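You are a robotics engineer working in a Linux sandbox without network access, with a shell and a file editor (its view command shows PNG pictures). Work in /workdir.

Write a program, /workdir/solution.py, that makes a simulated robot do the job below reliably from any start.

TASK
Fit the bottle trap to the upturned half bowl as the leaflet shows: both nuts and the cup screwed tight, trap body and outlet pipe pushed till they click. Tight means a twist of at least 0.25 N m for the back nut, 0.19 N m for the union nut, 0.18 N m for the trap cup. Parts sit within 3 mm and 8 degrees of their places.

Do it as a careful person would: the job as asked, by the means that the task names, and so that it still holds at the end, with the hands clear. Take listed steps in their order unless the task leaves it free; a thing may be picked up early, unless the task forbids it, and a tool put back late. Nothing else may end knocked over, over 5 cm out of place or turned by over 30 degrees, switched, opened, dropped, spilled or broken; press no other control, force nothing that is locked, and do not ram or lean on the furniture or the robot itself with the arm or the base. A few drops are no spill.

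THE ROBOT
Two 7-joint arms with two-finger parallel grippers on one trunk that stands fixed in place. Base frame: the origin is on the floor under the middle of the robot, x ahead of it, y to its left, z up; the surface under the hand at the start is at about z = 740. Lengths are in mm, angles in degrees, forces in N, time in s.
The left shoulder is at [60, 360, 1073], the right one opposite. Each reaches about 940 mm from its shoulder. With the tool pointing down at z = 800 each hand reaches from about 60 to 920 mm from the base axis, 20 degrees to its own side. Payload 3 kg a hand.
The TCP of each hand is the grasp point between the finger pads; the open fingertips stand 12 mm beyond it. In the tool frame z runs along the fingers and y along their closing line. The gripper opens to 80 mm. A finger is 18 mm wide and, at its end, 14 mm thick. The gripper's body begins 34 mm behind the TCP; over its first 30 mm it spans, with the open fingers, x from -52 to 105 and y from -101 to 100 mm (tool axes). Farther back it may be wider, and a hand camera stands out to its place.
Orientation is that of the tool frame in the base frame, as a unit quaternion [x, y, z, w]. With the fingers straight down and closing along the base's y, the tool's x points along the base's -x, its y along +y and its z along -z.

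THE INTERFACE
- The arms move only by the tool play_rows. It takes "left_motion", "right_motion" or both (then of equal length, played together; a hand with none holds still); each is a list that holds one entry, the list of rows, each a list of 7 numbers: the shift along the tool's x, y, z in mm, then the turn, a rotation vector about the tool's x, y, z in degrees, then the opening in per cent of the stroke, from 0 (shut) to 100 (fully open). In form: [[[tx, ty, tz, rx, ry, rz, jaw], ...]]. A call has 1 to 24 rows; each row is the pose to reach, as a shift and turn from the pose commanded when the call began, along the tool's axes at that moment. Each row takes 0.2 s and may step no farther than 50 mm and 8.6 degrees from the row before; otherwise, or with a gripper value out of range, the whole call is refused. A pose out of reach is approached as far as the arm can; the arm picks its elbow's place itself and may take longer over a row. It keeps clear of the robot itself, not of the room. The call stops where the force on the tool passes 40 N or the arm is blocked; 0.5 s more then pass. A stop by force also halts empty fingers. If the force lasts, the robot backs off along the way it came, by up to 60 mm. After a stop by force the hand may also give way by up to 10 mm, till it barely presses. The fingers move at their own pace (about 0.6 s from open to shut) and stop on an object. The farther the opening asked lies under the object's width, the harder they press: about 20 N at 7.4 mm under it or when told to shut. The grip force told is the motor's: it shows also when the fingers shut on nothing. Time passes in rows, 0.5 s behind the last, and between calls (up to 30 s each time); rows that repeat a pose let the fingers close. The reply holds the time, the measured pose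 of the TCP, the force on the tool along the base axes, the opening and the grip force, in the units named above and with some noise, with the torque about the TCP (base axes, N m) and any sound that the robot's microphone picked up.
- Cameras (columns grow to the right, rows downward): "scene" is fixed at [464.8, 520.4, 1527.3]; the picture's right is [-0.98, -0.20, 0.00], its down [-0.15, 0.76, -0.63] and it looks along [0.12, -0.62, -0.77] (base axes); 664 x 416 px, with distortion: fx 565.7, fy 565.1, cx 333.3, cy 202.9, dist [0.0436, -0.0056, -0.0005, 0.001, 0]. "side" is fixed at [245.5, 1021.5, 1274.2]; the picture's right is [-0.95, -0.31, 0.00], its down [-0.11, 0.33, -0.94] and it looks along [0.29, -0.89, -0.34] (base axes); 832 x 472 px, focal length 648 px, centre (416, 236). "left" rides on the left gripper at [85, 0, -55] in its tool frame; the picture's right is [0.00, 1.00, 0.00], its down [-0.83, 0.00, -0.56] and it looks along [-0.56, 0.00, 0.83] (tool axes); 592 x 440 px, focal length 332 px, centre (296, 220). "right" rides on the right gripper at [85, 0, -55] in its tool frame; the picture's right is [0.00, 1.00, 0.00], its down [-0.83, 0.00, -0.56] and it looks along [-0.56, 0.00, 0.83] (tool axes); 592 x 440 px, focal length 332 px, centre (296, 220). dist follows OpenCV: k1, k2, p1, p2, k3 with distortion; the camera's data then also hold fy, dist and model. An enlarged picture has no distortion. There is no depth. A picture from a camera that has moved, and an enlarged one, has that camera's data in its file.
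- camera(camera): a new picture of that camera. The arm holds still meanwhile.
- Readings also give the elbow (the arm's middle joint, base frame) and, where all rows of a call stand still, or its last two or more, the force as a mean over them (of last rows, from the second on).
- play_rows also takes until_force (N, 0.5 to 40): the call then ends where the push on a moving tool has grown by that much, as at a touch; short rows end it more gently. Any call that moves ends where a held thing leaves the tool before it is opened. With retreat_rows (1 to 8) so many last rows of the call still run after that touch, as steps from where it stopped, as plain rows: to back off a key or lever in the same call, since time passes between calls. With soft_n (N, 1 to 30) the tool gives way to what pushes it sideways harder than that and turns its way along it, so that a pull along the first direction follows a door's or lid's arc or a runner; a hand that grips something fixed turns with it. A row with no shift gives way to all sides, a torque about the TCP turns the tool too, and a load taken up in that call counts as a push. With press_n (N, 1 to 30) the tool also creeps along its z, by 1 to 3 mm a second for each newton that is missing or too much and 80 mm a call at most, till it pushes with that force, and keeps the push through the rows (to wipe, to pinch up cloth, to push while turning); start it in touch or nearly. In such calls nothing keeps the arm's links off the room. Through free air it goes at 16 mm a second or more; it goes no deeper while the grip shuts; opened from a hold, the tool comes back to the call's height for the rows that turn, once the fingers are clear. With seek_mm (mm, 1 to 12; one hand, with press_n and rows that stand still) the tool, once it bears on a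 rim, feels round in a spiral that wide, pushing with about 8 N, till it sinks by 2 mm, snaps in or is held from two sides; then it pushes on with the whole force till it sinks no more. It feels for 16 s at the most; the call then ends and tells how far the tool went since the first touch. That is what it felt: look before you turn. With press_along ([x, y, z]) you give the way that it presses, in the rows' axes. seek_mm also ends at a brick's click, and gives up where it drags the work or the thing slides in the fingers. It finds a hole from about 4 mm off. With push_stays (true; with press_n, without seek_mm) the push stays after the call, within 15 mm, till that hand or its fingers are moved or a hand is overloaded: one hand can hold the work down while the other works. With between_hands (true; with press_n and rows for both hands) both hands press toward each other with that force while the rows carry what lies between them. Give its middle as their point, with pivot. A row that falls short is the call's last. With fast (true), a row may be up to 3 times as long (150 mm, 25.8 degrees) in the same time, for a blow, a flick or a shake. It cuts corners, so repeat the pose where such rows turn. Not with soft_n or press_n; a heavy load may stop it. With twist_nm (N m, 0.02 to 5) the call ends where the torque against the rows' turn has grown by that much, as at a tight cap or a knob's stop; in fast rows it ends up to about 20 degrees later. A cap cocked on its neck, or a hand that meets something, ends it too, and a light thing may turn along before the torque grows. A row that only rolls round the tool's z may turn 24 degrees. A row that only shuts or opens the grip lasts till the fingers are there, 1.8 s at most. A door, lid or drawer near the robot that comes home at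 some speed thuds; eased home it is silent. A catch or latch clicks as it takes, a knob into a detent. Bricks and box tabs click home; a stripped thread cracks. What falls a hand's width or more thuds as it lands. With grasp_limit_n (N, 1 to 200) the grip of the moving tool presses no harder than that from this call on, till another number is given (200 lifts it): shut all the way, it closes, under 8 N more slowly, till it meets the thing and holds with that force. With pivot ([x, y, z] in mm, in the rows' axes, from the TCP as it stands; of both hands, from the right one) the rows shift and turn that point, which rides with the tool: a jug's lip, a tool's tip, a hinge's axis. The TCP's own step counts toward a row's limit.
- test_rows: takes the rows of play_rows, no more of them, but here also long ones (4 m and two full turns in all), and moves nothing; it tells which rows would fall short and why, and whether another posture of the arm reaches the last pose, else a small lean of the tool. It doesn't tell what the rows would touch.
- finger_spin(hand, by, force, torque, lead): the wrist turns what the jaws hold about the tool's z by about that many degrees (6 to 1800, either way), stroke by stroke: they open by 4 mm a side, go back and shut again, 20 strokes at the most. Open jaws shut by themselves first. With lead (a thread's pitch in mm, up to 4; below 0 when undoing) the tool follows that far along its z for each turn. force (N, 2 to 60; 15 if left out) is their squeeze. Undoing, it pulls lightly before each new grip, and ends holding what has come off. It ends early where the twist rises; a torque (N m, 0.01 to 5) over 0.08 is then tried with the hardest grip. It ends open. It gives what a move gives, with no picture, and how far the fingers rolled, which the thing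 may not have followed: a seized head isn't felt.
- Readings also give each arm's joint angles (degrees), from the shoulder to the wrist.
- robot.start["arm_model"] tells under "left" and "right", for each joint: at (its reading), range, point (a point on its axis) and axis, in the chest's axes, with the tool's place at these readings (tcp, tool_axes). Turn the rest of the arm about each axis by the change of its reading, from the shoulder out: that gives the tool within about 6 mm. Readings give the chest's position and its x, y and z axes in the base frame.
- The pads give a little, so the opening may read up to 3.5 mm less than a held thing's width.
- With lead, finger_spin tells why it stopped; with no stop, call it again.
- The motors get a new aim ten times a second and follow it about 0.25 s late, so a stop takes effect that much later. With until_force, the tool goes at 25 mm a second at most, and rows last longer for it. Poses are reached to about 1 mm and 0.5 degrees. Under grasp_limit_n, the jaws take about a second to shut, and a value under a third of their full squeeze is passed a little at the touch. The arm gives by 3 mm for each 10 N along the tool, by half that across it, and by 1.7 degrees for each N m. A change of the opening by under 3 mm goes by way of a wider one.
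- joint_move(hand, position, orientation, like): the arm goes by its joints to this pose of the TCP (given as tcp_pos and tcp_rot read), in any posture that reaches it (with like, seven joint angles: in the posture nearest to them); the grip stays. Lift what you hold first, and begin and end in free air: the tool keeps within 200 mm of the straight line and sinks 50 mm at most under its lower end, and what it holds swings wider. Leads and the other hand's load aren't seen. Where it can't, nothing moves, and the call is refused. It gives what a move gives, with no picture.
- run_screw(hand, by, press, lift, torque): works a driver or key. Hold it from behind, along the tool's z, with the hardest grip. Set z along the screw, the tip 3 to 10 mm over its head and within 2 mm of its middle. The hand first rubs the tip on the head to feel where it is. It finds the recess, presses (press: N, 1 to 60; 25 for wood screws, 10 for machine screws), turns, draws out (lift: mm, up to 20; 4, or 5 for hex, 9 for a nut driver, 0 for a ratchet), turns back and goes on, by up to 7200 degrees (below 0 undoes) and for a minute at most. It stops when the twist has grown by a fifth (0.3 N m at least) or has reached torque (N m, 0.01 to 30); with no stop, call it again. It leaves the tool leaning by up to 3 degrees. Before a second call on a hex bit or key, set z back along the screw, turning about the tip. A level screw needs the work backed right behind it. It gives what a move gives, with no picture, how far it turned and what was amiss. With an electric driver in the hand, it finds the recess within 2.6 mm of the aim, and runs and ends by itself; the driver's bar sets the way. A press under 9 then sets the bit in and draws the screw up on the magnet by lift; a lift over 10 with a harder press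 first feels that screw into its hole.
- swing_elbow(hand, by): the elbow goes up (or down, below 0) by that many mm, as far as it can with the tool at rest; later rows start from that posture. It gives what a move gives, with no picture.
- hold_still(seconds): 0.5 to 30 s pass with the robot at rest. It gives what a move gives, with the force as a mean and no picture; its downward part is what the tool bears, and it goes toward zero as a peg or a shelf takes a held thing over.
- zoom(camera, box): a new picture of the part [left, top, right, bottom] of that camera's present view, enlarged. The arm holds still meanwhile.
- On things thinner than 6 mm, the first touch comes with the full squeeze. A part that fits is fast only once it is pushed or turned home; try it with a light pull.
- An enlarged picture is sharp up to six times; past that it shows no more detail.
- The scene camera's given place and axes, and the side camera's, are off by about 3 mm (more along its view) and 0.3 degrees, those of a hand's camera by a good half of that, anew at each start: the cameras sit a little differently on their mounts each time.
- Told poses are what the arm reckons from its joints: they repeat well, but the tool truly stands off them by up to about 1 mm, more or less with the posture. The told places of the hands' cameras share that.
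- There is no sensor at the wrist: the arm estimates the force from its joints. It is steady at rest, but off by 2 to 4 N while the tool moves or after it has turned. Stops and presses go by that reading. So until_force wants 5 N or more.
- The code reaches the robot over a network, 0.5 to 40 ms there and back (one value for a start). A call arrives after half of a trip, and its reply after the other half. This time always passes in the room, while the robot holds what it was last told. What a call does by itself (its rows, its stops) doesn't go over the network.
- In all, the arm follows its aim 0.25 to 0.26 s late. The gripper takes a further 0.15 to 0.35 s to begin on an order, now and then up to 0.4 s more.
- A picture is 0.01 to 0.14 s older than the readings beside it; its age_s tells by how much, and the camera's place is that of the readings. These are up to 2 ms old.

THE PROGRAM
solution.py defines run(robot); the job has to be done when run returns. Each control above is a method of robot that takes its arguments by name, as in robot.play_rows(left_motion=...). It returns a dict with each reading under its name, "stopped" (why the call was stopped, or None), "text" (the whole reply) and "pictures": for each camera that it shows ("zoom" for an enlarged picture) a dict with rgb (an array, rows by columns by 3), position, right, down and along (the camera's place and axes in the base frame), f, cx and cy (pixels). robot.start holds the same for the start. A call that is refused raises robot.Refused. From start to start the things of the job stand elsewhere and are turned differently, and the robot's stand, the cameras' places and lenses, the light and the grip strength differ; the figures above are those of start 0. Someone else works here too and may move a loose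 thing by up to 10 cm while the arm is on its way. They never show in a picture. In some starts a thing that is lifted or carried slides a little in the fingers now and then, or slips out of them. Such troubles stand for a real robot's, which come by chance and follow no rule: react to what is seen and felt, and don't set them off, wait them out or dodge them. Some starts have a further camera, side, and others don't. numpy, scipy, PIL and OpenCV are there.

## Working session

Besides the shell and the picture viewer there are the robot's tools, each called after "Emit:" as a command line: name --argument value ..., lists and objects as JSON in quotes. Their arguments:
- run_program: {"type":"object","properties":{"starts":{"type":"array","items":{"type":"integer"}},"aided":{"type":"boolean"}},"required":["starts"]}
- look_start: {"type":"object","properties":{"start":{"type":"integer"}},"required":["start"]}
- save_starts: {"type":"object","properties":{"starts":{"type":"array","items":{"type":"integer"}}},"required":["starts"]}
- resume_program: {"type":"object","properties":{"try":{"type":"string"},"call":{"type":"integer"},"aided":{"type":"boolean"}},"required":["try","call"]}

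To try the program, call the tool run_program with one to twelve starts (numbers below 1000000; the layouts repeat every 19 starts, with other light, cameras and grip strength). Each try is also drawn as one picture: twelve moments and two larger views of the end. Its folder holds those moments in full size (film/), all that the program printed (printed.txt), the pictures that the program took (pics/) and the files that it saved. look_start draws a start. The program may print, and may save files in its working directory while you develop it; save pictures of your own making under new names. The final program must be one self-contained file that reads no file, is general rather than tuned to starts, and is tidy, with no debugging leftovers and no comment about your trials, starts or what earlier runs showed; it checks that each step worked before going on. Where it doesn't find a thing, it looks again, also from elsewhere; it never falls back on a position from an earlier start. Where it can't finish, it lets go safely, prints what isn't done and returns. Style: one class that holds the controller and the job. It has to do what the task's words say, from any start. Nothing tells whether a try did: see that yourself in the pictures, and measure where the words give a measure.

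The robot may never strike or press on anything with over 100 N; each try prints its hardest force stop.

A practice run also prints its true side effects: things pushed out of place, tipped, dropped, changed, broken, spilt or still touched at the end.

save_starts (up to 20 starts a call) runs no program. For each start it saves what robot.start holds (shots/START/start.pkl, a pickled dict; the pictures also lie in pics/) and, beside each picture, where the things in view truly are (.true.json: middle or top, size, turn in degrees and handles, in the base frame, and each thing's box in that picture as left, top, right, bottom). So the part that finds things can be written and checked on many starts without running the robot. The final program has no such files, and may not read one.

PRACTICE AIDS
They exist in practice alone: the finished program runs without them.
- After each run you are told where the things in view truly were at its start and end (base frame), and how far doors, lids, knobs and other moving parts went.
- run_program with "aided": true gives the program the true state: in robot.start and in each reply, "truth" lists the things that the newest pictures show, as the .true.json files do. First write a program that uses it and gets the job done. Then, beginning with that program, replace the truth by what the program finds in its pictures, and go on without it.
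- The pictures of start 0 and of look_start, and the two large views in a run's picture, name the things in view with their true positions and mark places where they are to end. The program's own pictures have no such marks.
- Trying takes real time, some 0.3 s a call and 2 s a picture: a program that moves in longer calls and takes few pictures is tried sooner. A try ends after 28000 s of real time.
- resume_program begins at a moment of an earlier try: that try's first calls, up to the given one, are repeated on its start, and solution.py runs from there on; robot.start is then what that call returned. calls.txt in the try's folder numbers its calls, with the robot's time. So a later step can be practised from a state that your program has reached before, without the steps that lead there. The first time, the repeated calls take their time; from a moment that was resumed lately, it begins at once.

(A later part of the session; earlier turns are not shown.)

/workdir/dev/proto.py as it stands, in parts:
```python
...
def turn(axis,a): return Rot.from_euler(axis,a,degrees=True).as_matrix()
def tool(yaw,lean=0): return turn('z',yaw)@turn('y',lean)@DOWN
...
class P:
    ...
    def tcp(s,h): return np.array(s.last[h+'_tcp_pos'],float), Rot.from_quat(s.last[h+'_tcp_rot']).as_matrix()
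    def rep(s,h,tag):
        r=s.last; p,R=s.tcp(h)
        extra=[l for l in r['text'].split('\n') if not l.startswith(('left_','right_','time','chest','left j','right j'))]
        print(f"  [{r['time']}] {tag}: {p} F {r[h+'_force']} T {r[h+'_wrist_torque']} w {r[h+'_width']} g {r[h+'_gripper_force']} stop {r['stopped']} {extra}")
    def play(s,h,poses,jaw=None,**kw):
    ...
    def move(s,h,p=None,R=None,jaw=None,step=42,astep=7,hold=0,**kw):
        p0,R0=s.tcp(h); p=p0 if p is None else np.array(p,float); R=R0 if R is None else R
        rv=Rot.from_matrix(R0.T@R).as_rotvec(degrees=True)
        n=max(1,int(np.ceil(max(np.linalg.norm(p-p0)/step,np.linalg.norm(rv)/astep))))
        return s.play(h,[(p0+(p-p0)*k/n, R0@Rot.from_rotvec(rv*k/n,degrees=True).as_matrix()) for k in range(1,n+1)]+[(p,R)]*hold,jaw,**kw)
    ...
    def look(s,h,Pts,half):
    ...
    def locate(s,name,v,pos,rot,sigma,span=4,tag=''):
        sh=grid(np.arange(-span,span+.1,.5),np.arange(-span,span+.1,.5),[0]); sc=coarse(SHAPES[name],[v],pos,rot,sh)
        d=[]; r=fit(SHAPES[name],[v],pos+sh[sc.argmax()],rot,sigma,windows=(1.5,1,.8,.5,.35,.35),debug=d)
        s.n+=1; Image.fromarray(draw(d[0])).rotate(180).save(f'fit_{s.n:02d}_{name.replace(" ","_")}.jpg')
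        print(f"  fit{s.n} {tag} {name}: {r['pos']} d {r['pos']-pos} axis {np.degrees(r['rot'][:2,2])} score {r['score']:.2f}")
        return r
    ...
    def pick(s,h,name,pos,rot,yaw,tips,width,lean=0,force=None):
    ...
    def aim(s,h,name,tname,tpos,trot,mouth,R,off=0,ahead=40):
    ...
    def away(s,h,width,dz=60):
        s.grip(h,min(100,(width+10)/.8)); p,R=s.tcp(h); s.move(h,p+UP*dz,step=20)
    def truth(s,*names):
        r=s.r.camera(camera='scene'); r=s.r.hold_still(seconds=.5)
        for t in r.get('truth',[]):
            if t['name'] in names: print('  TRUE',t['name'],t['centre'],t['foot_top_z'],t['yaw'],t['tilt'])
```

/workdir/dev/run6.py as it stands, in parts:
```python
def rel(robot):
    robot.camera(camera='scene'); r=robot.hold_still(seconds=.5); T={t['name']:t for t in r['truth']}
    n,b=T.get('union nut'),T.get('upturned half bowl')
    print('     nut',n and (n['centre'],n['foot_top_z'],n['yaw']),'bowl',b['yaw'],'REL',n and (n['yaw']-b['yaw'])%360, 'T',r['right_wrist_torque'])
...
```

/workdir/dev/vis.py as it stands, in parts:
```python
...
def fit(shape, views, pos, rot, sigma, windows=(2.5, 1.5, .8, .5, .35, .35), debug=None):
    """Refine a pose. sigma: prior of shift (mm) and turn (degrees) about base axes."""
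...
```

```bash
cd /workdir; cat runs/017_start0/printed.txt | cut -c1-190 | sed 's/upturned half //'; tail -1 runs/017_start0/calls.txt
```

```text
     nut ([601.0, -71.0, 845.0], [835.0, 856.0], 58.0) bowl -91.0 REL 149.0 T [-0.14, 0.51, -0.07]
  [527.9] shut: [598.6 -70.7 852.6] F [0.2, -1.1, 2.7] T [0.02, 0.58, 0.16] w 55.4 g 20.0 stop None []
  [530.7] fwd0: [599.3 -68.7 852.4] F [-4.8, -3.6, 8.2] T [0.18, 0.11, 0.05] w 55.4 g 20.1 stop None []
     nut ([601.0, -71.0, 845.0], [835.0, 856.0], 3.0) bowl -91.0 REL 94.0 T [0.19, 0.14, 0.07]
  [538.1] shut: [599.5 -69.1 851.2] F [0.7, 2.1, -0.8] T [0.06, 0.43, -0.18] w 55.2 g 20.2 stop None []
  [540.0] fwd1: [599.9 -69.  851.1] F [0.7, 0.0, 8.7] T [0.08, 0.38, -0.17] w 55.2 g 19.8 stop None []
     nut ([601.0, -71.0, 845.0], [835.0, 856.0], -9.0) bowl -91.0 REL 82.0 T [0.14, 0.4, -0.14]
  [547.7] shut: [598.5 -68.7 851.8] F [2.2, 5.1, 2.2] T [0.01, 0.44, -0.27] w 56.0 g 19.5 stop None []
  [549.6] fwd2: [598.9 -68.2 851.8] F [-0.7, 4.0, 10.1] T [0.08, 0.47, -0.1] w 56.0 g 20.1 stop None []
     nut ([601.0, -71.0, 845.0], [834.0, 855.0], -21.0) bowl -91.0 REL 70.0 T [0.09, 0.4, -0.18]
  [556.1] shut: [598.3 -69.  851.7] F [-2.6, 0.2, 0.5] T [0.08, 0.32, -0.03] w 55.2 g 19.5 stop None []
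  [558.0] fwd3: [600.5 -68.7 850.7] F [-1.3, -1.8, 6.8] T [-0.16, 0.2, 0.65] w 56.0 g 19.6 stop None []
     nut ([601.0, -70.0, 845.0], [834.0, 855.0], -23.0) bowl -92.0 REL 69.0 T [-0.17, 0.11, 0.0]
  [565.2] shut: [598.4 -68.7 852.3] F [1.2, 4.1, 1.6] T [-0.09, 0.41, -0.28] w 55.2 g 20.0 stop None []
  [567.1] fwd4: [599.7 -69.6 851.2] F [-2.0, -1.6, 8.4] T [0.06, 0.22, 0.54] w 56.0 g 19.8 stop None []
     nut ([601.0, -71.0, 845.0], [834.0, 855.0], -24.0) bowl -93.0 REL 69.0 T [0.04, 0.0, -0.04]
  [574.6] shut: [599.1 -69.4 852. ] F [-1.4, 0.8, 2.1] T [0.0, 0.55, -0.16] w 55.2 g 19.0 stop None []
  [576.6] fwd5: [599.9 -68.3 850.7] F [1.0, 0.7, 5.4] T [0.05, 0.43, 0.41] w 56.0 g 20.1 stop None []
     nut ([601.0, -69.0, 845.0], [834.0, 855.0], -25.0) bowl -95.0 REL 70.0 T [0.15, 0.33, -0.06]
  [583.7] shut: [598.4 -69.  852.2] F [0.2, 4.7, 1.3] T [-0.25, 0.23, -0.3] w 55.4 g 19.9 stop None []
  [585.6] fwd6: [599.5 -69.2 850.8] F [-1.1, -0.6, 5.7] T [0.06, 0.21, 0.56] w 55.7 g 19.9 stop None []
     nut ([600.0, -70.0, 845.0], [834.0, 855.0], -25.0) bowl -95.0 REL 70.0 T [-0.02, 0.1, -0.1]
  [592.8] shut: [599.3 -69.9 852.1] F [3.8, 3.1, 3.1] T [0.14, 0.36, -0.23] w 55.7 g 20.2 stop None []
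  [594.7] fwd7: [599.4 -68.1 850.8] F [1.7, 0.2, 8.7] T [-0.03, 0.33, 0.32] w 55.7 g 20.4 stop None []
     nut ([600.0, -69.0, 845.0], [834.0, 855.0], -27.0) bowl -96.0 REL 69.0 T [0.06, 0.44, -0.41]
  [602.5] shut: [598.8 -69.5 851.9] F [-0.5, 0.9, -2.3] T [0.08, 0.31, -0.07] w 55.7 g 19.5 stop None []
  [604.4] fwd8: [600.5 -68.8 851. ] F [0.1, -1.8, 8.4] T [0.14, 0.26, 0.39] w 55.4 g 19.6 stop None []
     nut ([601.0, -69.0, 845.0], [834.0, 855.0], -27.0) bowl -97.0 REL 70.0 T [0.11, 0.24, -0.05]
  [612.3] shut: [599.4 -69.4 851.6] F [0.6, 1.9, 1.4] T [-0.07, 0.35, -0.27] w 55.7 g 20.1 stop None []
  [614.2] fwd9: [599.1 -68.4 850.8] F [-0.9, 0.3, 8.5] T [0.08, 0.44, 0.6] w 55.4 g 19.5 stop None []
     nut ([600.0, -69.0, 845.0], [834.0, 855.0], -28.0) bowl -98.0 REL 70.0 T [0.22, 0.31, -0.05]
  [621.4] shut: [598.8 -69.2 852.2] F [1.0, 2.7, 2.2] T [-0.13, 0.34, -0.2] w 55.7 g 20.3 stop None []
  [623.3] fwd10: [599.3 -68.1 851. ] F [-0.4, 1.3, 5.6] T [0.01, 0.12, 0.41] w 55.4 g 19.6 stop None []
     nut ([600.0, -69.0, 845.0], [834.0, 855.0], -29.0) bowl -98.0 REL 69.0 T [-0.09, 0.2, -0.14]
  [630.9] shut: [599.4 -69.4 852.1] F [1.1, 2.4, 0.5] T [-0.17, 0.26, -0.37] w 55.7 g 20.2 stop None []
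  [632.8] fwd11: [598.6 -68.5 851. ] F [-2.1, 0.1, 8.8] T [0.19, 0.19, 0.44] w 55.4 g 19.2 stop None []
     nut ([599.0, -69.0, 845.0], [834.0, 855.0], -29.0) bowl -99.0 REL 70.0 T [0.1, 0.21, -0.07]
  [639.9] shut: [599.5 -69.  852.4] F [-0.7, 2.0, 0.8] T [-0.08, 0.07, -0.16] w 56.0 g 20.3 stop None []
  [641.9] fwd12: [598.8 -68.4 850.7] F [-3.1, -1.8, 7.0] T [0.01, 0.24, 0.55] w 55.4 g 19.3 stop None []
     nut ([599.0, -69.0, 845.0], [834.0, 855.0], -29.0) bowl -99.0 REL 70.0 T [0.01, 0.1, 0.12]
367 644.5 s hold_still
```

```bash
cd /workdir; cat > dev/run7.py <<'EOF'
def where(s,robot,n):
    for cam in ('right','left','scene','side'):
        robot.camera(camera=cam); r=robot.hold_still(seconds=.5)
        for t in r['truth']:
            if t['name']==n: return np.r_[t['centre'][:2],t['foot_top_z'][0]],t['yaw']
def run(robot):
    s=P(robot); I=np.eye(3); h='right'
    s.mount['right']=np.array([-1.129,-0.956,0.833,-0.027,-0.015,0.006]); s.mount['left']=np.array([2.974,-1.896,-1.285,-0.055,-0.128,-0.122])
    W=np.array([601.38,-70.9]); az=28
    def pose(phi,z,back=0,lean=60):
        R=tool(180+az+phi,lean); return np.array([W[0],W[1],z])-R[:,2]*(3+back),R
    z=851; a=-22
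    for k,d in enumerate([65,20,12]):
        a0=-25 if k==0 else -60
        s.play(h,[pose(b,z) for b in np.linspace(a,a0,11)[1:]]+[pose(a0,z)],jaw=85)
        s.play(h,[pose(a0,z)]*3,jaw=0); s.rep(h,'shut')
        q,Q=s.tcp(h); al=[float(x) for x in Q.T@-UP]
        n=10 if k==0 else 5
        s.play(h,[pose(a0,z)]*3+[pose(b,z) for i,b in enumerate(np.linspace(a0,a0-d,n)[1:])],press_n=8,press_along=al); s.rep(h,f'fwd{k}')
        q,Q=s.tcp(h); a=np.degrees(np.arctan2(Q[1,2],Q[0,2]))-az
        s.play(h,[(q,Q)]*2,jaw=85)
    s.move(h,*pose(a,z,70),step=20); s.move(h,s.tcp(h)[0]+UP*100); s.move(h,R=tool(95)); print(s.last['right_joint angles'])
    s.safe=930
    n='trap body'; s.move(h,[616,-260,960]); c,yaw=where(s,robot,n); rot=turn('z',yaw); by=where(s,robot,'upturned half bowl'); print(c,yaw,by)
    s.pick(h,n,c-24*rot[:,0],rot,yaw+180,45,57)
    R=tool(by[1]+180)
    g,t=s.aim(h,n,'flanged tailpiece',np.r_[by[0][:2],848],I,62,R)
    s.move(h,g-UP*8,R,step=2,until_force=7); s.rep(h,'on'); s.truth(n)
    s.move(h,g-UP*40,R,step=2,until_force=7); s.rep(h,'on'); s.truth(n)
    for k in range(5):
        p,_=s.tcp(h); s.move(h,p-UP*2,R,hold=2); s.rep(h,'push'); s.truth(n)
        if s.last[h+'_force'][2]>24: break
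    s.away(h,57,70); s.truth(n,'upturned half bowl')
    B,byaw=where(s,robot,n); rot=turn('z',byaw); B=B-24*rot[:,0]; print('B',B,byaw)
    for yaw in (90,0):
        s.move(h,B+UP*150+turn('z',yaw)[:,0]*50,tool(yaw),hold=2); s.locate(n,s.look(h,[B+UP*40,B+UP*75],50),B,rot,[3,3,3,0,0,3])
EOF
cat dev/vis.py dev/proto.py dev/run7.py > solution.py
```

```text
(no output)
```

Emit:
resume_program --try "runs/016_start0" --call 287 --aided true

```text
start 0: the program ran to its end; ended at 611 s after 76 calls; force stops 0; side effects: none; picture: runs/018_start0/film.png
truly, at the start (base frame, mm): upturned half bowl middle [602.0, -73.0, 793.0], turned -88.0 degrees; rubber washer middle [631.0, 103.0, 751.0], turned -98.0 degrees; fibre washer middle [720.0, 91.0, 750.0], turned -98.0 degrees; flanged seal middle [521.0, 73.0, 748.0], turned -90.0 degrees; flanged tailpiece middle [801.0, -96.0, 771.0], turned 15.0 degrees; dip tube middle [421.0, -309.0, 774.0], turned -123.0 degrees; cup seal middle [809.0, 79.0, 751.0], turned -98.0 degrees; back nut middle [530.0, 151.0, 747.0], turned -100.0 degrees; union nut middle [806.0, -232.0, 751.0], turned -10.0 degrees; trap body middle [616.0, -279.0, 777.0], turned -85.0 degrees; trap cup middle [523.0, -264.0, 764.0], turned -5.0 degrees; outlet pipe middle [426.0, -233.0, 777.0], turned -80.0 degrees; sump seal middle [555.0, -405.0, 751.0], turned -90.0 degrees; flat screen middle [695.0, -405.0, 750.0], turned -90.0 degrees; seal rest middle [555.0, -405.0, 744.0], turned -90.0 degrees; blue filter cartridge middle [595.0, 262.0, 782.0], turned -90.0 degrees
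truly, at the end (base frame, mm): upturned half bowl middle [602.0, -71.0, 793.0], turned -92.0 degrees; rubber washer middle [601.0, -71.0, 812.0], turned -93.0 degrees; fibre washer middle [602.0, -70.0, 816.0], turned -93.0 degrees; flanged tailpiece middle [602.0, -70.0, 880.0], turned 12.0 degrees; dip tube middle [421.0, -309.0, 774.0], turned -123.0 degrees; cup seal middle [808.0, 79.0, 751.0], turned -98.0 degrees; back nut middle [602.0, -71.0, 825.0], turned -110.0 degrees; union nut middle [602.0, -71.0, 845.0], turned -38.0 degrees; trap body middle [611.0, -108.0, 928.0], turned -81.0 degrees; trap cup middle [523.0, -264.0, 764.0], turned -5.0 degrees; outlet pipe middle [426.0, -233.0, 777.0], turned -80.0 degrees; washer rest middle [718.0, 91.0, 744.0], turned -98.0 degrees; trap leaflet middle [960.0, -34.0, 873.0], turned -91.0 degrees; white filter cartridge middle [685.0, 262.0, 782.0], turned -90.0 degrees; blue filter cartridge middle [595.0, 262.0, 782.0], turned -90.0 degrees; flat screen middle [695.0, -405.0, 750.0], turned -90.0 degrees
0.25 0.  ]
  fit3 target flanged tailpiece: [605.58 -75.55 848.02] d [ 3.58 -4.55  0.02] axis [-0.  0.] score 0.12
  [584.0] exact 3 err [-0.43  0.22 -0.2 ]: [605.3 -75.7 968.7] F [-1.3, 1.7, -1.0] T [-0.18, -0.28, -0.11] w 56.6 g 20.3 stop None []
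  [585.5] on: [605.9 -75.5 967.3] F [0.7, -1.1, -0.3] T [0.11, -0.03, 0.02] w 56.6 g 20.0 stop stopped in row 5 (right hand): the force on the tool changed by as much as was asked; the commanded pose now lies on the row's line, as far along as the tool got ["stopped in row 5 (right hand): the force on the tool changed by as much as was asked; the commanded pose now lies on the row's line, as far along as the tool got"]
  TRUE trap body [605.0, -99.0, 948.0] [910.0, 986.0] -92.0 1
  [587.8] on: [606.  -75.5 967.3] F [-0.3, -0.6, -0.1] T [0.05, -0.02, -0.02] w 56.6 g 19.7 stop stopped in row 4 (right hand): the force on the tool changed by as much as was asked; the commanded pose now lies on the row's line, as far along as the tool got ["stopped in row 4 (right hand): the force on the tool changed by as much as was asked; the commanded pose now lies on the row's line, as far along as the tool got"]
  TRUE trap body [605.0, -99.0, 948.0] [910.0, 986.0] -92.0 1
  [589.9] push: [606.2 -75.4 967.2] F [-0.5, -1.0, 3.9] T [0.05, 0.08, 0.0] w 56.6 g 19.9 stop None []
  TRUE trap body [605.0, -99.0, 948.0] [910.0, 986.0] -92.0 1
  [592.1] push: [606.  -75.4 967.3] F [-0.9, -0.7, 8.4] T [0.04, 0.18, -0.03] w 56.6 g 19.3 stop None []
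  TRUE trap body [605.0, -99.0, 948.0] [910.0, 986.0] -92.0 1
  [594.3] push: [606.  -75.1 967.3] F [-1.9, -1.5, 11.9] T [0.09, 0.36, 0.02] w 56.6 g 20.3 stop None []
  TRUE trap body [605.0, -99.0, 948.0] [910.0, 986.0] -93.0 0
  [596.5] push: [606.3 -75.  967.2] F [-1.0, -2.0, 15.8] T [0.1, 0.44, -0.04] w 56.6 g 20.2 stop None []
  TRUE trap body [605.0, -99.0, 948.0] [910.0, 986.0] -93.0 0
  [598.7] push: [606.6 -75.  966.9] F [-0.8, -0.9, 18.0] T [0.12, 0.54, 0.02] w 56.6 g 19.9 stop None []
  TRUE trap body [606.0, -99.0, 947.0] [909.0, 986.0] -92.0 1
  [602.9] grip: [606.6 -75.  967.1] F [0.0, 0.0, -0.1] T [0.03, 0.11, 0.06] w 66.6 g 0.0 stop None []
  TRUE upturned half bowl [602.0, -71.0, 793.0] [740.0, 846.0] -92.0 0
  TRUE trap body [611.0, -108.0, 928.0] [869.0, 986.0] -81.0 27
B [607.25 -84.3  869.  ] -81.0
  fit4  trap body: [609.89 -87.02 867.57] d [ 2.64 -2.72 -1.43] axis [0. 0.] score 0.40
  fit5  trap body: [608.77 -88.55 868.69] d [ 1.53 -4.25 -0.31] axis [-0. -0.] score 0.14
```

```bash
cd /workdir; cat runs/018_start0/printed.txt | cut -c1-330 | sed 's/upturned half //'; tail -1 runs/018_start0/calls.txt
```

```text
  [526.9] shut: [599.  -71.  852.4] F [0.2, -0.9, 3.7] T [0.17, 0.63, -0.04] w 55.2 g 19.6 stop None []
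  [529.9] fwd0: [599.5 -69.6 851.8] F [-2.7, -2.9, 5.9] T [0.18, 0.06, 0.11] w 55.2 g 19.8 stop None []
  [536.7] shut: [598.7 -70.  851.9] F [1.1, 3.0, -1.1] T [0.12, 0.39, -0.26] w 56.0 g 19.8 stop None []
  [538.7] fwd1: [600.3 -68.7 851.8] F [-0.5, 0.5, 9.2] T [0.12, 0.5, -0.38] w 55.7 g 19.8 stop None []
  [545.3] shut: [599.8 -69.1 853.1] F [-0.3, 1.6, 4.2] T [-0.05, 0.4, -0.29] w 55.7 g 19.9 stop None []
  [547.2] fwd2: [600.  -68.8 853. ] F [1.2, 1.7, 9.9] T [0.02, 0.35, -0.16] w 55.7 g 19.6 stop None []
[23.3, 13.6, 11.3, 114.2, -3.6, 52.4, -58.6]
[ 616. -279.  740.] -85.0 (array([602., -71., 740.]), -92.0)
PICK trap body
  fit1 pre trap body: [ 614.22 -254.6   739.91] d [ 0.32  0.5  -0.09] axis [-0.  0.] score 0.82
  [566.9] exact 3 err [ 0.08 -0.   -0.21]: [ 614.3 -254.6  829.4] F [-0.1, -0.3, 3.2] T [-0.08, 0.2, 0.39] w 68.6 g 0.1 stop None []
  [569.1] down: [ 614.3 -254.9  796.7] F [-0.4, 0.3, -1.3] T [0.04, -0.28, -0.19] w 68.6 g 0.0 stop None []
  [572.0] grip: [ 614.1 -254.9  796.8] F [-0.3, 0.2, -1.5] T [0.01, -0.27, -0.16] w 56.6 g 20.3 stop None []
  held [-0.7  -0.09 56.89]
  [574.5] lifted: [ 613.9 -256.3  986.9] F [-1.8, 1.4, -1.0] T [-0.23, -0.29, -0.08] w 56.6 g 20.2 stop None []
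  fit2 hand trap body: [602.45 -31.31 930.72] d [-0.26 -0.32 -0.  ] axis [ 0.01 -0.75] score 0.71
  held [-0.37  0.17 56.89] [0.33 0.25 0.  ]
  fit3 target flanged tailpiece: [605.58 -75.55 848.02] d [ 3.58 -4.55  0.02] axis [-0.  0.] score 0.12
  [584.0] exact 3 err [-0.43  0.22 -0.2 ]: [605.3 -75.7 968.7] F [-1.3, 1.7, -1.0] T [-0.18, -0.28, -0.11] w 56.6 g 20.3 stop None []
  [585.5] on: [605.9 -75.5 967.3] F [0.7, -1.1, -0.3] T [0.11, -0.03, 0.02] w 56.6 g 20.0 stop stopped in row 5 (right hand): the force on the tool changed by as much as was asked; the commanded pose now lies on the row's line, as far along as the tool got ["stopped in row 5 (right hand): the force on the tool changed by as much
  TRUE trap body [605.0, -99.0, 948.0] [910.0, 986.0] -92.0 1
  [587.8] on: [606.  -75.5 967.3] F [-0.3, -0.6, -0.1] T [0.05, -0.02, -0.02] w 56.6 g 19.7 stop stopped in row 4 (right hand): the force on the tool changed by as much as was asked; the commanded pose now lies on the row's line, as far along as the tool got ["stopped in row 4 (right hand): the force on the tool changed by as mu
  TRUE trap body [605.0, -99.0, 948.0] [910.0, 986.0] -92.0 1
  [589.9] push: [606.2 -75.4 967.2] F [-0.5, -1.0, 3.9] T [0.05, 0.08, 0.0] w 56.6 g 19.9 stop None []
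  TRUE trap body [605.0, -99.0, 948.0] [910.0, 986.0] -92.0 1
  [592.1] push: [606.  -75.4 967.3] F [-0.9, -0.7, 8.4] T [0.04, 0.18, -0.03] w 56.6 g 19.3 stop None []
  TRUE trap body [605.0, -99.0, 948.0] [910.0, 986.0] -92.0 1
  [594.3] push: [606.  -75.1 967.3] F [-1.9, -1.5, 11.9] T [0.09, 0.36, 0.02] w 56.6 g 20.3 stop None []
  TRUE trap body [605.0, -99.0, 948.0] [910.0, 986.0] -93.0 0
  [596.5] push: [606.3 -75.  967.2] F [-1.0, -2.0, 15.8] T [0.1, 0.44, -0.04] w 56.6 g 20.2 stop None []
  TRUE trap body [605.0, -99.0, 948.0] [910.0, 986.0] -93.0 0
  [598.7] push: [606.6 -75.  966.9] F [-0.8, -0.9, 18.0] T [0.12, 0.54, 0.02] w 56.6 g 19.9 stop None []
  TRUE trap body [606.0, -99.0, 947.0] [909.0, 986.0] -92.0 1
  [602.9] grip: [606.6 -75.  967.1] F [0.0, 0.0, -0.1] T [0.03, 0.11, 0.06] w 66.6 g 0.0 stop None []
  TRUE bowl [602.0, -71.0, 793.0] [740.0, 846.0] -92.0 0
  TRUE trap body [611.0, -108.0, 928.0] [869.0, 986.0] -81.0 27
B [607.25 -84.3  869.  ] -81.0
  fit4  trap body: [609.89 -87.02 867.57] d [ 2.64 -2.72 -1.43] axis [0. 0.] score 0.40
  fit5  trap body: [608.77 -88.55 868.69] d [ 1.53 -4.25 -0.31] axis [-0. -0.] score 0.14
363 611.2 s zoom
```

```bash
cd /workdir; cat > dev/run6.py <<'EOF'
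def rel(s,robot):
    v=s.look('right',[[601.4,-70.9,910]],24)
    r=fit([(0,[(16,0),(19,0),(19,5.2),(18.2,6),(16,6)])],[v],np.array([601.4,-70.9,904.4]),np.eye(3),[3,3,2,0,0,0])
    robot.camera(camera='scene'); q=robot.hold_still(seconds=.5); T={t['name']:t for t in q['truth']}
    b=T.get('upturned half bowl')
    print('     tail',r['pos'],round(r['score'],2),'bowl',b['yaw'],[(n,T[n]['centre'][2],T[n]['foot_top_z'],(T[n]['yaw']-b['yaw'])%360) for n in ('union nut','flanged tailpiece','flanged seal') if n in T])
def run(robot):
    s=P(robot); I=np.eye(3); h='right'
    s.mount['right']=np.array([-1.129,-0.956,0.833,-0.027,-0.015,0.006])
    W=np.array([601.38,-70.9]); az=28
    def pose(phi,z,back=0,lean=60):
        R=tool(180+az+phi,lean); return np.array([W[0],W[1],z])-R[:,2]*(3+back),R
    z=851; a=-22
    for k,d in enumerate([50,60,25,25,25,25,25,25,-30,45,-30,45]):
        a0=-30 if d>40 else -50 if d>0 else -80
        s.play(h,[pose(b,z) for b in np.linspace(a,a0,11)[1:]]+[pose(a0,z)],jaw=85)
        s.play(h,[pose(a0,z)]*3,jaw=0); T0=s.last['right_wrist_torque'][2]
        q,Q=s.tcp(h); al=[float(x) for x in Q.T@-UP]
        n=int(abs(d)/7.6)+2
        s.play(h,[pose(a0,z)]*3+[pose(b,z) for i,b in enumerate(np.linspace(a0,a0-d,n)[1:])],press_n=8,press_along=al); s.rep(h,f'fwd{k} {d} dT {s.last["right_wrist_torque"][2]-T0:.2f}')
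        q,Q=s.tcp(h); a=np.degrees(np.arctan2(Q[1,2],Q[0,2]))-az
        s.play(h,[(q,Q)]*2,jaw=85); rel(s,robot)
EOF
cat dev/vis.py dev/proto.py dev/run6.py > solution.py
```

```text
(no output)
```

Emit:
resume_program --try "runs/016_start0" --call 287 --aided true

```text
start 0: the program ran to its end; ended at 639 s after 84 calls; force stops 0; side effects: none; picture: runs/019_start0/film.png
truly, at the start (base frame, mm): upturned half bowl middle [602.0, -73.0, 793.0], turned -88.0 degrees; rubber washer middle [631.0, 103.0, 751.0], turned -98.0 degrees; fibre washer middle [720.0, 91.0, 750.0], turned -98.0 degrees; flanged seal middle [521.0, 73.0, 748.0], turned -90.0 degrees; flanged tailpiece middle [801.0, -96.0, 771.0], turned 15.0 degrees; dip tube middle [421.0, -309.0, 774.0], turned -123.0 degrees; cup seal middle [809.0, 79.0, 751.0], turned -98.0 degrees; back nut middle [530.0, 151.0, 747.0], turned -100.0 degrees; union nut middle [806.0, -232.0, 751.0], turned -10.0 degrees; trap body middle [616.0, -279.0, 777.0], turned -85.0 degrees; trap cup middle [523.0, -264.0, 764.0], turned -5.0 degrees; outlet pipe middle [426.0, -233.0, 777.0], turned -80.0 degrees; sump seal middle [555.0, -405.0, 751.0], turned -90.0 degrees; flat screen middle [695.0, -405.0, 750.0], turned -90.0 degrees; seal rest middle [555.0, -405.0, 744.0], turned -90.0 degrees; blue filter cartridge middle [595.0, 262.0, 782.0], turned -90.0 degrees
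truly, at the end (base frame, mm): upturned half bowl middle [603.0, -72.0, 793.0], turned -124.0 degrees; rubber washer middle [602.0, -72.0, 812.0], turned -125.0 degrees; flanged seal middle [602.0, -72.0, 845.0], turned -134.0 degrees; flanged tailpiece middle [603.0, -72.0, 879.0], turned -18.0 degrees; dip tube middle [421.0, -309.0, 774.0], turned -123.0 degrees; cup seal middle [808.0, 79.0, 751.0], turned -98.0 degrees; back nut middle [603.0, -72.0, 825.0], turned -143.0 degrees; union nut middle [603.0, -72.0, 845.0], turned -81.0 degrees; trap body middle [616.0, -279.0, 777.0], turned -85.0 degrees; trap cup middle [523.0, -264.0, 764.0], turned -5.0 degrees; outlet pipe middle [426.0, -233.0, 777.0], turned -80.0 degrees; washer rest middle [718.0, 91.0, 744.0], turned -98.0 degrees; blue filter cartridge middle [595.0, 262.0, 782.0], turned -90.0 degrees; white filter cartridge middle [685.0, 262.0, 782.0], turned -90.0 degrees; sump seal middle [555.0, -405.0, 751.0], turned -90.0 degrees; trap leaflet middle [960.0, -34.0, 873.0], turned -91.0 degrees
854.0], 349.0)]
  [570.0] fwd4 25 dT 0.90: [601.4 -68.6 850. ] F [1.4, -0.9, 8.1] T [-0.14, 0.07, 0.62] w 55.4 g 19.2 stop None []
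     tail [602.49 -69.81 904.51] 0.69 bowl -105.0 [('union nut', 845.0, [834.0, 855.0], 27.0), ('flanged tailpiece', 879.0, [848.0, 910.0], 105.0), ('flanged seal', 845.0, [837.0, 854.0], 349.0)]
  [579.9] fwd5 25 dT 0.21: [599.8 -67.9 849.2] F [1.1, 1.5, 3.7] T [0.02, 0.32, 0.12] w 55.2 g 20.2 stop None []
     tail [603.18 -71.16 904.27] 0.68 bowl -107.0 [('union nut', 845.0, [834.0, 855.0], 27.0), ('flanged tailpiece', 879.0, [848.0, 910.0], 105.0), ('flanged seal', 845.0, [837.0, 854.0], 349.0)]
  [589.6] fwd6 25 dT 0.32: [600.  -69.6 850.6] F [1.4, -2.0, 8.5] T [0.07, 0.42, 0.23] w 55.4 g 20.8 stop None []
     tail [601.71 -71.38 904.27] 0.66 bowl -111.0 [('union nut', 845.0, [834.0, 855.0], 27.0), ('flanged tailpiece', 879.0, [848.0, 910.0], 105.0), ('flanged seal', 845.0, [837.0, 854.0], 349.0)]
  [598.6] fwd7 25 dT 0.66: [600.7 -69.1 850.7] F [0.3, -0.4, 5.9] T [0.12, 0.13, 0.23] w 56.0 g 20.1 stop None []
     tail [602.28 -70.49 904.64] 0.66 bowl -115.0 [('union nut', 845.0, [834.0, 855.0], 28.0), ('flanged tailpiece', 879.0, [848.0, 910.0], 107.0), ('flanged seal', 845.0, [837.0, 854.0], 350.0)]
  [607.7] fwd8 -30 dT 0.31: [599.2 -69.  852.8] F [0.8, 3.6, 7.1] T [-0.08, 0.3, -0.06] w 55.2 g 19.7 stop None []
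     tail [601.57 -70.6  904.38] 0.65 bowl -114.0 [('union nut', 845.0, [834.0, 855.0], 57.0), ('flanged tailpiece', 879.0, [848.0, 910.0], 106.0), ('flanged seal', 845.0, [837.0, 854.0], 349.0)]
  [617.3] fwd9 45 dT 0.28: [601.1 -69.1 850. ] F [0.3, 2.4, 6.8] T [-0.21, 0.38, 0.17] w 56.0 g 20.3 stop None []
     tail [602.07 -70.41 904.31] 0.68 bowl -124.0 [('union nut', 845.0, [834.0, 855.0], 57.0), ('flanged tailpiece', 879.0, [848.0, 910.0], 107.0), ('flanged seal', 845.0, [837.0, 854.0], 350.0)]
  [626.5] fwd10 -30 dT 0.12: [599.8 -69.1 851.6] F [-3.8, 0.4, 7.0] T [0.05, 0.3, 0.13] w 55.4 g 19.7 stop None []
     tail [602.13 -70.73 904.6 ] 0.63 bowl -124.0 [('union nut', 845.0, [835.0, 856.0], 88.0), ('flanged tailpiece', 879.0, [848.0, 910.0], 107.0), ('flanged seal', 845.0, [837.0, 854.0], 350.0)]
  [636.0] fwd11 45 dT -0.14: [600.  -69.  850.9] F [0.3, 1.1, 6.1] T [0.09, 0.18, -0.16] w 55.2 g 19.7 stop None []
     tail [602.45 -72.31 904.61] 0.67 bowl -124.0 [('union nut', 845.0, [834.0, 855.0], 43.0), ('flanged tailpiece', 879.0, [848.0, 910.0], 106.0), ('flanged seal', 845.0, [837.0, 854.0], 350.0)]
```

```bash
cd /workdir; cat runs/019_start0/printed.txt | cut -c1-230 | sed 's/upturned half //'; tail -1 runs/019_start0/calls.txt
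```

```text
  [529.4] fwd0 50 dT 0.06: [599.6 -69.4 852. ] F [-3.3, -3.3, 6.9] T [0.15, 0.21, 0.04] w 55.4 g 20.1 stop None []
     tail [601.56 -71.33 904.37] 0.65 bowl -91.0 [('union nut', 845.0, [835.0, 856.0], 98.0), ('flanged tailpiece', 879.0, [848.0, 910.0], 103.0), ('flanged seal', 845.0, [837.0, 854.0], 348.0)]
  [540.1] fwd1 60 dT 0.08: [599.8 -69.5 851.3] F [-3.4, -0.7, 7.7] T [0.25, 0.1, -0.03] w 55.2 g 19.7 stop None []
     tail [601.28 -71.19 904.39] 0.66 bowl -92.0 [('union nut', 845.0, [834.0, 855.0], 39.0), ('flanged tailpiece', 879.0, [848.0, 910.0], 104.0), ('flanged seal', 845.0, [837.0, 854.0], 349.0)]
  [550.6] fwd2 25 dT 0.49: [600.4 -67.9 851.3] F [3.1, 0.3, 5.3] T [-0.07, 0.25, 0.27] w 56.0 g 19.9 stop None []
     tail [601.82 -69.7  904.82] 0.68 bowl -95.0 [('union nut', 845.0, [834.0, 855.0], 27.0), ('flanged tailpiece', 879.0, [848.0, 910.0], 103.0), ('flanged seal', 845.0, [837.0, 854.0], 348.0)]
  [560.9] fwd3 25 dT 0.86: [599.7 -68.3 850.7] F [-1.8, -1.4, 5.4] T [-0.04, 0.12, 0.7] w 56.0 g 19.9 stop None []
     tail [601.35 -70.03 904.44] 0.69 bowl -98.0 [('union nut', 845.0, [834.0, 855.0], 27.0), ('flanged tailpiece', 879.0, [848.0, 910.0], 104.0), ('flanged seal', 845.0, [837.0, 854.0], 349.0)]
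  [570.0] fwd4 25 dT 0.90: [601.4 -68.6 850. ] F [1.4, -0.9, 8.1] T [-0.14, 0.07, 0.62] w 55.4 g 19.2 stop None []
     tail [602.49 -69.81 904.51] 0.69 bowl -105.0 [('union nut', 845.0, [834.0, 855.0], 27.0), ('flanged tailpiece', 879.0, [848.0, 910.0], 105.0), ('flanged seal', 845.0, [837.0, 854.0], 349.0)]
  [579.9] fwd5 25 dT 0.21: [599.8 -67.9 849.2] F [1.1, 1.5, 3.7] T [0.02, 0.32, 0.12] w 55.2 g 20.2 stop None []
     tail [603.18 -71.16 904.27] 0.68 bowl -107.0 [('union nut', 845.0, [834.0, 855.0], 27.0), ('flanged tailpiece', 879.0, [848.0, 910.0], 105.0), ('flanged seal', 845.0, [837.0, 854.0], 349.0)]
  [589.6] fwd6 25 dT 0.32: [600.  -69.6 850.6] F [1.4, -2.0, 8.5] T [0.07, 0.42, 0.23] w 55.4 g 20.8 stop None []
     tail [601.71 -71.38 904.27] 0.66 bowl -111.0 [('union nut', 845.0, [834.0, 855.0], 27.0), ('flanged tailpiece', 879.0, [848.0, 910.0], 105.0), ('flanged seal', 845.0, [837.0, 854.0], 349.0)]
  [598.6] fwd7 25 dT 0.66: [600.7 -69.1 850.7] F [0.3, -0.4, 5.9] T [0.12, 0.13, 0.23] w 56.0 g 20.1 stop None []
     tail [602.28 -70.49 904.64] 0.66 bowl -115.0 [('union nut', 845.0, [834.0, 855.0], 28.0), ('flanged tailpiece', 879.0, [848.0, 910.0], 107.0), ('flanged seal', 845.0, [837.0, 854.0], 350.0)]
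  [607.7] fwd8 -30 dT 0.31: [599.2 -69.  852.8] F [0.8, 3.6, 7.1] T [-0.08, 0.3, -0.06] w 55.2 g 19.7 stop None []
     tail [601.57 -70.6  904.38] 0.65 bowl -114.0 [('union nut', 845.0, [834.0, 855.0], 57.0), ('flanged tailpiece', 879.0, [848.0, 910.0], 106.0), ('flanged seal', 845.0, [837.0, 854.0], 349.0)]
  [617.3] fwd9 45 dT 0.28: [601.1 -69.1 850. ] F [0.3, 2.4, 6.8] T [-0.21, 0.38, 0.17] w 56.0 g 20.3 stop None []
     tail [602.07 -70.41 904.31] 0.68 bowl -124.0 [('union nut', 845.0, [834.0, 855.0], 57.0), ('flanged tailpiece', 879.0, [848.0, 910.0], 107.0), ('flanged seal', 845.0, [837.0, 854.0], 350.0)]
  [626.5] fwd10 -30 dT 0.12: [599.8 -69.1 851.6] F [-3.8, 0.4, 7.0] T [0.05, 0.3, 0.13] w 55.4 g 19.7 stop None []
     tail [602.13 -70.73 904.6 ] 0.63 bowl -124.0 [('union nut', 845.0, [835.0, 856.0], 88.0), ('flanged tailpiece', 879.0, [848.0, 910.0], 107.0), ('flanged seal', 845.0, [837.0, 854.0], 350.0)]
  [636.0] fwd11 45 dT -0.14: [600.  -69.  850.9] F [0.3, 1.1, 6.1] T [0.09, 0.18, -0.16] w 55.2 g 19.7 stop None []
     tail [602.45 -72.31 904.61] 0.67 bowl -124.0 [('union nut', 845.0, [834.0, 855.0], 43.0), ('flanged tailpiece', 879.0, [848.0, 910.0], 106.0), ('flanged seal', 845.0, [837.0, 854.0], 350.0)]
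371 638.9 s hold_still
```

```bash
cd /workdir; cat > dev/run3.py <<'EOF'
def run(robot):
    s=P(robot); I=np.eye(3); h='left'
    p0,R0=s.tcp(h); p0=np.array([601.,-71.5,834.5]); st={'a':0}
    def rel(tag):
        T0=s.last['left_wrist_torque'][2]
        robot.camera(camera='scene'); q=robot.hold_still(seconds=.5); T={t['name']:t for t in q['truth']}; b=T['upturned half bowl']
        print(tag,'| hand',round(st['a']),'z',s.tcp(h)[0][2],'T',T0,'stop',str(s.last['stopped'])[:50],'| bowl',b['yaw'],[(n,T[n]['centre'][2],T[n]['foot_top_z'],(T[n]['yaw']-b['yaw']+180)%360-180) for n in ('back nut','fibre washer','rubber washer') if n in T], [l for l in s.last['text'].split('\n') if 'sound' in l or 'heard' in l])
    def go(a,step=15,**kw):
        a0=st['a']; n=max(2,int(np.ceil(abs(a-a0)/step))); p=s.tcp(h)[0]; p[:2]=p0[:2]
        if not kw: p=p0
        s.play(h,[(p,turn('z',a0)@R0)]*(2 if kw else 0)+[(p,turn('z',b)@R0) for b in np.linspace(a0,a,n+1)[1:]],**kw)
        d=Rot.from_matrix(s.tcp(h)[1]@(turn('z',a)@R0).T).as_rotvec(degrees=True)[2]; st['a']=a+(d if d>-20 or a>a0 else d+360)
    def jaw(j): s.play(h,[s.tcp(h)]*2,jaw=j)
    rel('start'); jaw(0); go(150,press_n=6); rel('backed 150'); 
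    go(-135,press_n=8,twist_nm=.35); rel('continuous 285'); 
    go(st['a']+150,press_n=6); rel('backed 150')
    for k in range(9):
        go(st['a']-20,7,press_n=8); rel('20 held')
        if s.last['left_wrist_torque'][2]>.3: break
    go(st['a']+130,press_n=6); rel('backed 130')
    for k in range(9):
        jaw(88); go(0); jaw(0); go(-20,7,press_n=8); rel('20 regrip')
EOF
cat dev/vis.py dev/proto.py dev/run3.py > solution.py
```

```text
(no output)
```

Emit:
resume_program --try "runs/010_start0" --call 116 --aided true

```text
start 0: the program crashed; ended at 287 s after 35 calls; force stops 0; side effects: none; picture: runs/020_start0/film.png
truly, at the start (base frame, mm): upturned half bowl middle [602.0, -73.0, 793.0], turned -88.0 degrees; rubber washer middle [631.0, 103.0, 751.0], turned -98.0 degrees; fibre washer middle [720.0, 91.0, 750.0], turned -98.0 degrees; flanged seal middle [521.0, 73.0, 748.0], turned -90.0 degrees; flanged tailpiece middle [801.0, -96.0, 771.0], turned 15.0 degrees; dip tube middle [421.0, -309.0, 774.0], turned -123.0 degrees; cup seal middle [809.0, 79.0, 751.0], turned -98.0 degrees; back nut middle [530.0, 151.0, 747.0], turned -100.0 degrees; union nut middle [806.0, -232.0, 751.0], turned -10.0 degrees; trap body middle [616.0, -279.0, 777.0], turned -85.0 degrees; trap cup middle [523.0, -264.0, 764.0], turned -5.0 degrees; outlet pipe middle [426.0, -233.0, 777.0], turned -80.0 degrees; sump seal middle [555.0, -405.0, 751.0], turned -90.0 degrees; flat screen middle [695.0, -405.0, 750.0], turned -90.0 degrees; seal rest middle [555.0, -405.0, 744.0], turned -90.0 degrees; blue filter cartridge middle [595.0, 262.0, 782.0], turned -90.0 degrees
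truly, at the end (base frame, mm): upturned half bowl middle [600.0, -74.0, 793.0], turned -94.0 degrees; rubber washer middle [600.0, -74.0, 812.0], turned -95.0 degrees; fibre washer middle [600.0, -73.0, 816.0], turned -96.0 degrees; flanged seal middle [521.0, 73.0, 748.0], turned -90.0 degrees; flanged tailpiece middle [801.0, -96.0, 771.0], turned 15.0 degrees; dip tube middle [421.0, -309.0, 774.0], turned -123.0 degrees; cup seal middle [808.0, 79.0, 751.0], turned -98.0 degrees; back nut middle [600.0, -74.0, 826.0], turned 14.0 degrees; union nut middle [806.0, -232.0, 751.0], turned -10.0 degrees; trap body middle [616.0, -279.0, 777.0], turned -85.0 degrees; trap cup middle [523.0, -264.0, 764.0], turned -5.0 degrees; outlet pipe middle [426.0, -233.0, 777.0], turned -80.0 degrees; washer rest middle [718.0, 91.0, 744.0], turned -98.0 degrees; fine filter middle [457.0, -405.0, 769.0], turned -90.0 degrees; blue filter cartridge middle [595.0, 262.0, 782.0], turned -90.0 degrees; sump seal middle [555.0, -405.0, 751.0], turned -90.0 degrees
], -2.0), ('rubber washer', 812.0, [810.0, 815.0], -1.0)] []
20 held | hand 41 z 834.4 T -0.09 stop None | bowl -94.0 [('back nut', 826.0, [818.0, 833.0], 78.0), ('fibre washer', 816.0, [815.0, 818.0], -2.0), ('rubber washer', 812.0, [810.0, 815.0], -1.0)] []
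20 held | hand 21 z 834.4 T 0.03 stop None | bowl -94.0 [('back nut', 825.0, [818.0, 832.0], 58.0), ('fibre washer', 816.0, [815.0, 818.0], -2.0), ('rubber washer', 812.0, [810.0, 815.0], -1.0)] []
20 held | hand 1 z 834.2 T -0.15 stop None | bowl -94.0 [('back nut', 825.0, [818.0, 832.0], 38.0), ('fibre washer', 816.0, [815.0, 818.0], -2.0), ('rubber washer', 812.0, [810.0, 815.0], -1.0)] []
20 held | hand -19 z 834.1 T -0.05 stop None | bowl -94.0 [('back nut', 825.0, [818.0, 832.0], 18.0), ('fibre washer', 816.0, [815.0, 818.0], -2.0), ('rubber washer', 812.0, [810.0, 815.0], -2.0)] []
20 held | hand -39 z 834.1 T -0.04 stop None | bowl -94.0 [('back nut', 825.0, [818.0, 832.0], -2.0), ('fibre washer', 816.0, [815.0, 818.0], -2.0), ('rubber washer', 812.0, [810.0, 815.0], -1.0)] []
20 held | hand -58 z 833.8 T 0.47 stop None | bowl -94.0 [('back nut', 825.0, [818.0, 832.0], -21.0), ('fibre washer', 816.0, [815.0, 818.0], -2.0), ('rubber washer', 812.0, [810.0, 815.0], -2.0)] []
backed 130 | hand 71 z 834.7 T 0.06 stop None | bowl -94.0 [('back nut', 826.0, [819.0, 833.0], 107.0), ('fibre washer', 816.0, [815.0, 818.0], -2.0), ('rubber washer', 812.0, [810.0, 815.0], -1.0)] []
Traceback (most recent call last):
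  File "solution.py", line 301, in run
    jaw(88); go(0); jaw(0); go(-20,7,press_n=8); rel('20 regrip')
             ~~^^^
  File "solution.py", line 290, in go
    s.play(h,[(p,turn('z',a0)@R0)]*(2 if kw else 0)+[(p,turn('z',b)@R0) for b in np.linspace(a0,a,n+1)[1:]],**kw)
    ~~~~~~^^^^^^^^^^^^^^^^^^^^^^^^^^^^^^^^^^^^^^^^^^^^^^^^^^^^^^^^^^^^^^^^^^^^^^^^^^^^^^^^^^^^^^^^^^^^^^^^^^^^^^^
  File "solution.py", line 206, in play
    s.last=s.r.play_rows(**{h+'_motion':[rows]},**kw)
           ~~~~~~~~~~~~~^^^^^^^^^^^^^^^^^^^^^^^^^^^^^
Refused: row 1 steps farther than a row can; nothing moved
```

```bash
cd /workdir; cat runs/020_start0/printed.txt | cut -c1-280 | sed 's/ washer//g'; tail -1 runs/020_start0/calls.txt
```

```text
start | hand 0 z 834.8 T -0.07 stop None | bowl -89.0 [('back nut', 825.0, [818.0, 832.0], -13.0), ('fibre', 816.0, [815.0, 818.0], -2.0), ('rubber', 812.0, [810.0, 815.0], -1.0)] []
backed 150 | hand 150 z 835.7 T 0.24 stop None | bowl -89.0 [('back nut', 826.0, [819.0, 833.0], 137.0), ('fibre', 816.0, [815.0, 818.0], -2.0), ('rubber', 812.0, [810.0, 815.0], -1.0)] []
continuous 285 | hand -89 z 833.9 T -0.12 stop stopped in row 19 (left hand): the torque grew by  | bowl -98.0 [('back nut', 825.0, [818.0, 832.0], -24.0), ('fibre', 816.0, [815.0, 818.0], -1.0), ('rubber', 812.0, [810.0, 815.0], -1.0)] []
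backed 150 | hand 60 z 834.6 T 0.03 stop None | bowl -94.0 [('back nut', 826.0, [819.0, 833.0], 97.0), ('fibre', 816.0, [815.0, 818.0], -2.0), ('rubber', 812.0, [810.0, 815.0], -1.0)] []
20 held | hand 41 z 834.4 T -0.09 stop None | bowl -94.0 [('back nut', 826.0, [818.0, 833.0], 78.0), ('fibre', 816.0, [815.0, 818.0], -2.0), ('rubber', 812.0, [810.0, 815.0], -1.0)] []
20 held | hand 21 z 834.4 T 0.03 stop None | bowl -94.0 [('back nut', 825.0, [818.0, 832.0], 58.0), ('fibre', 816.0, [815.0, 818.0], -2.0), ('rubber', 812.0, [810.0, 815.0], -1.0)] []
20 held | hand 1 z 834.2 T -0.15 stop None | bowl -94.0 [('back nut', 825.0, [818.0, 832.0], 38.0), ('fibre', 816.0, [815.0, 818.0], -2.0), ('rubber', 812.0, [810.0, 815.0], -1.0)] []
20 held | hand -19 z 834.1 T -0.05 stop None | bowl -94.0 [('back nut', 825.0, [818.0, 832.0], 18.0), ('fibre', 816.0, [815.0, 818.0], -2.0), ('rubber', 812.0, [810.0, 815.0], -2.0)] []
20 held | hand -39 z 834.1 T -0.04 stop None | bowl -94.0 [('back nut', 825.0, [818.0, 832.0], -2.0), ('fibre', 816.0, [815.0, 818.0], -2.0), ('rubber', 812.0, [810.0, 815.0], -1.0)] []
20 held | hand -58 z 833.8 T 0.47 stop None | bowl -94.0 [('back nut', 825.0, [818.0, 832.0], -21.0), ('fibre', 816.0, [815.0, 818.0], -2.0), ('rubber', 812.0, [810.0, 815.0], -2.0)] []
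backed 130 | hand 71 z 834.7 T 0.06 stop None | bowl -94.0 [('back nut', 826.0, [819.0, 833.0], 107.0), ('fibre', 816.0, [815.0, 818.0], -2.0), ('rubber', 812.0, [810.0, 815.0], -1.0)] []
Traceback (most recent call last):
  File "solution.py", line 301, in run
    jaw(88); go(0); jaw(0); go(-20,7,press_n=8); rel('20 regrip')
             ~~^^^
  File "solution.py", line 290, in go
    s.play(h,[(p,turn('z',a0)@R0)]*(2 if kw else 0)+[(p,turn('z',b)@R0) for b in np.linspace(a0,a,n+1)[1:]],**kw)
    ~~~~~~^^^^^^^^^^^^^^^^^^^^^^^^^^^^^^^^^^^^^^^^^^^^^^^^^^^^^^^^^^^^^^^^^^^^^^^^^^^^^^^^^^^^^^^^^^^^^^^^^^^^^^^
  File "solution.py", line 206, in play
    s.last=s.r.play_rows(**{h+'_motion':[rows]},**kw)
           ~~~~~~~~~~~~~^^^^^^^^^^^^^^^^^^^^^^^^^^^^^
Refused: row 1 steps farther than a row can; nothing moved
150 287.0 s play_rows
```

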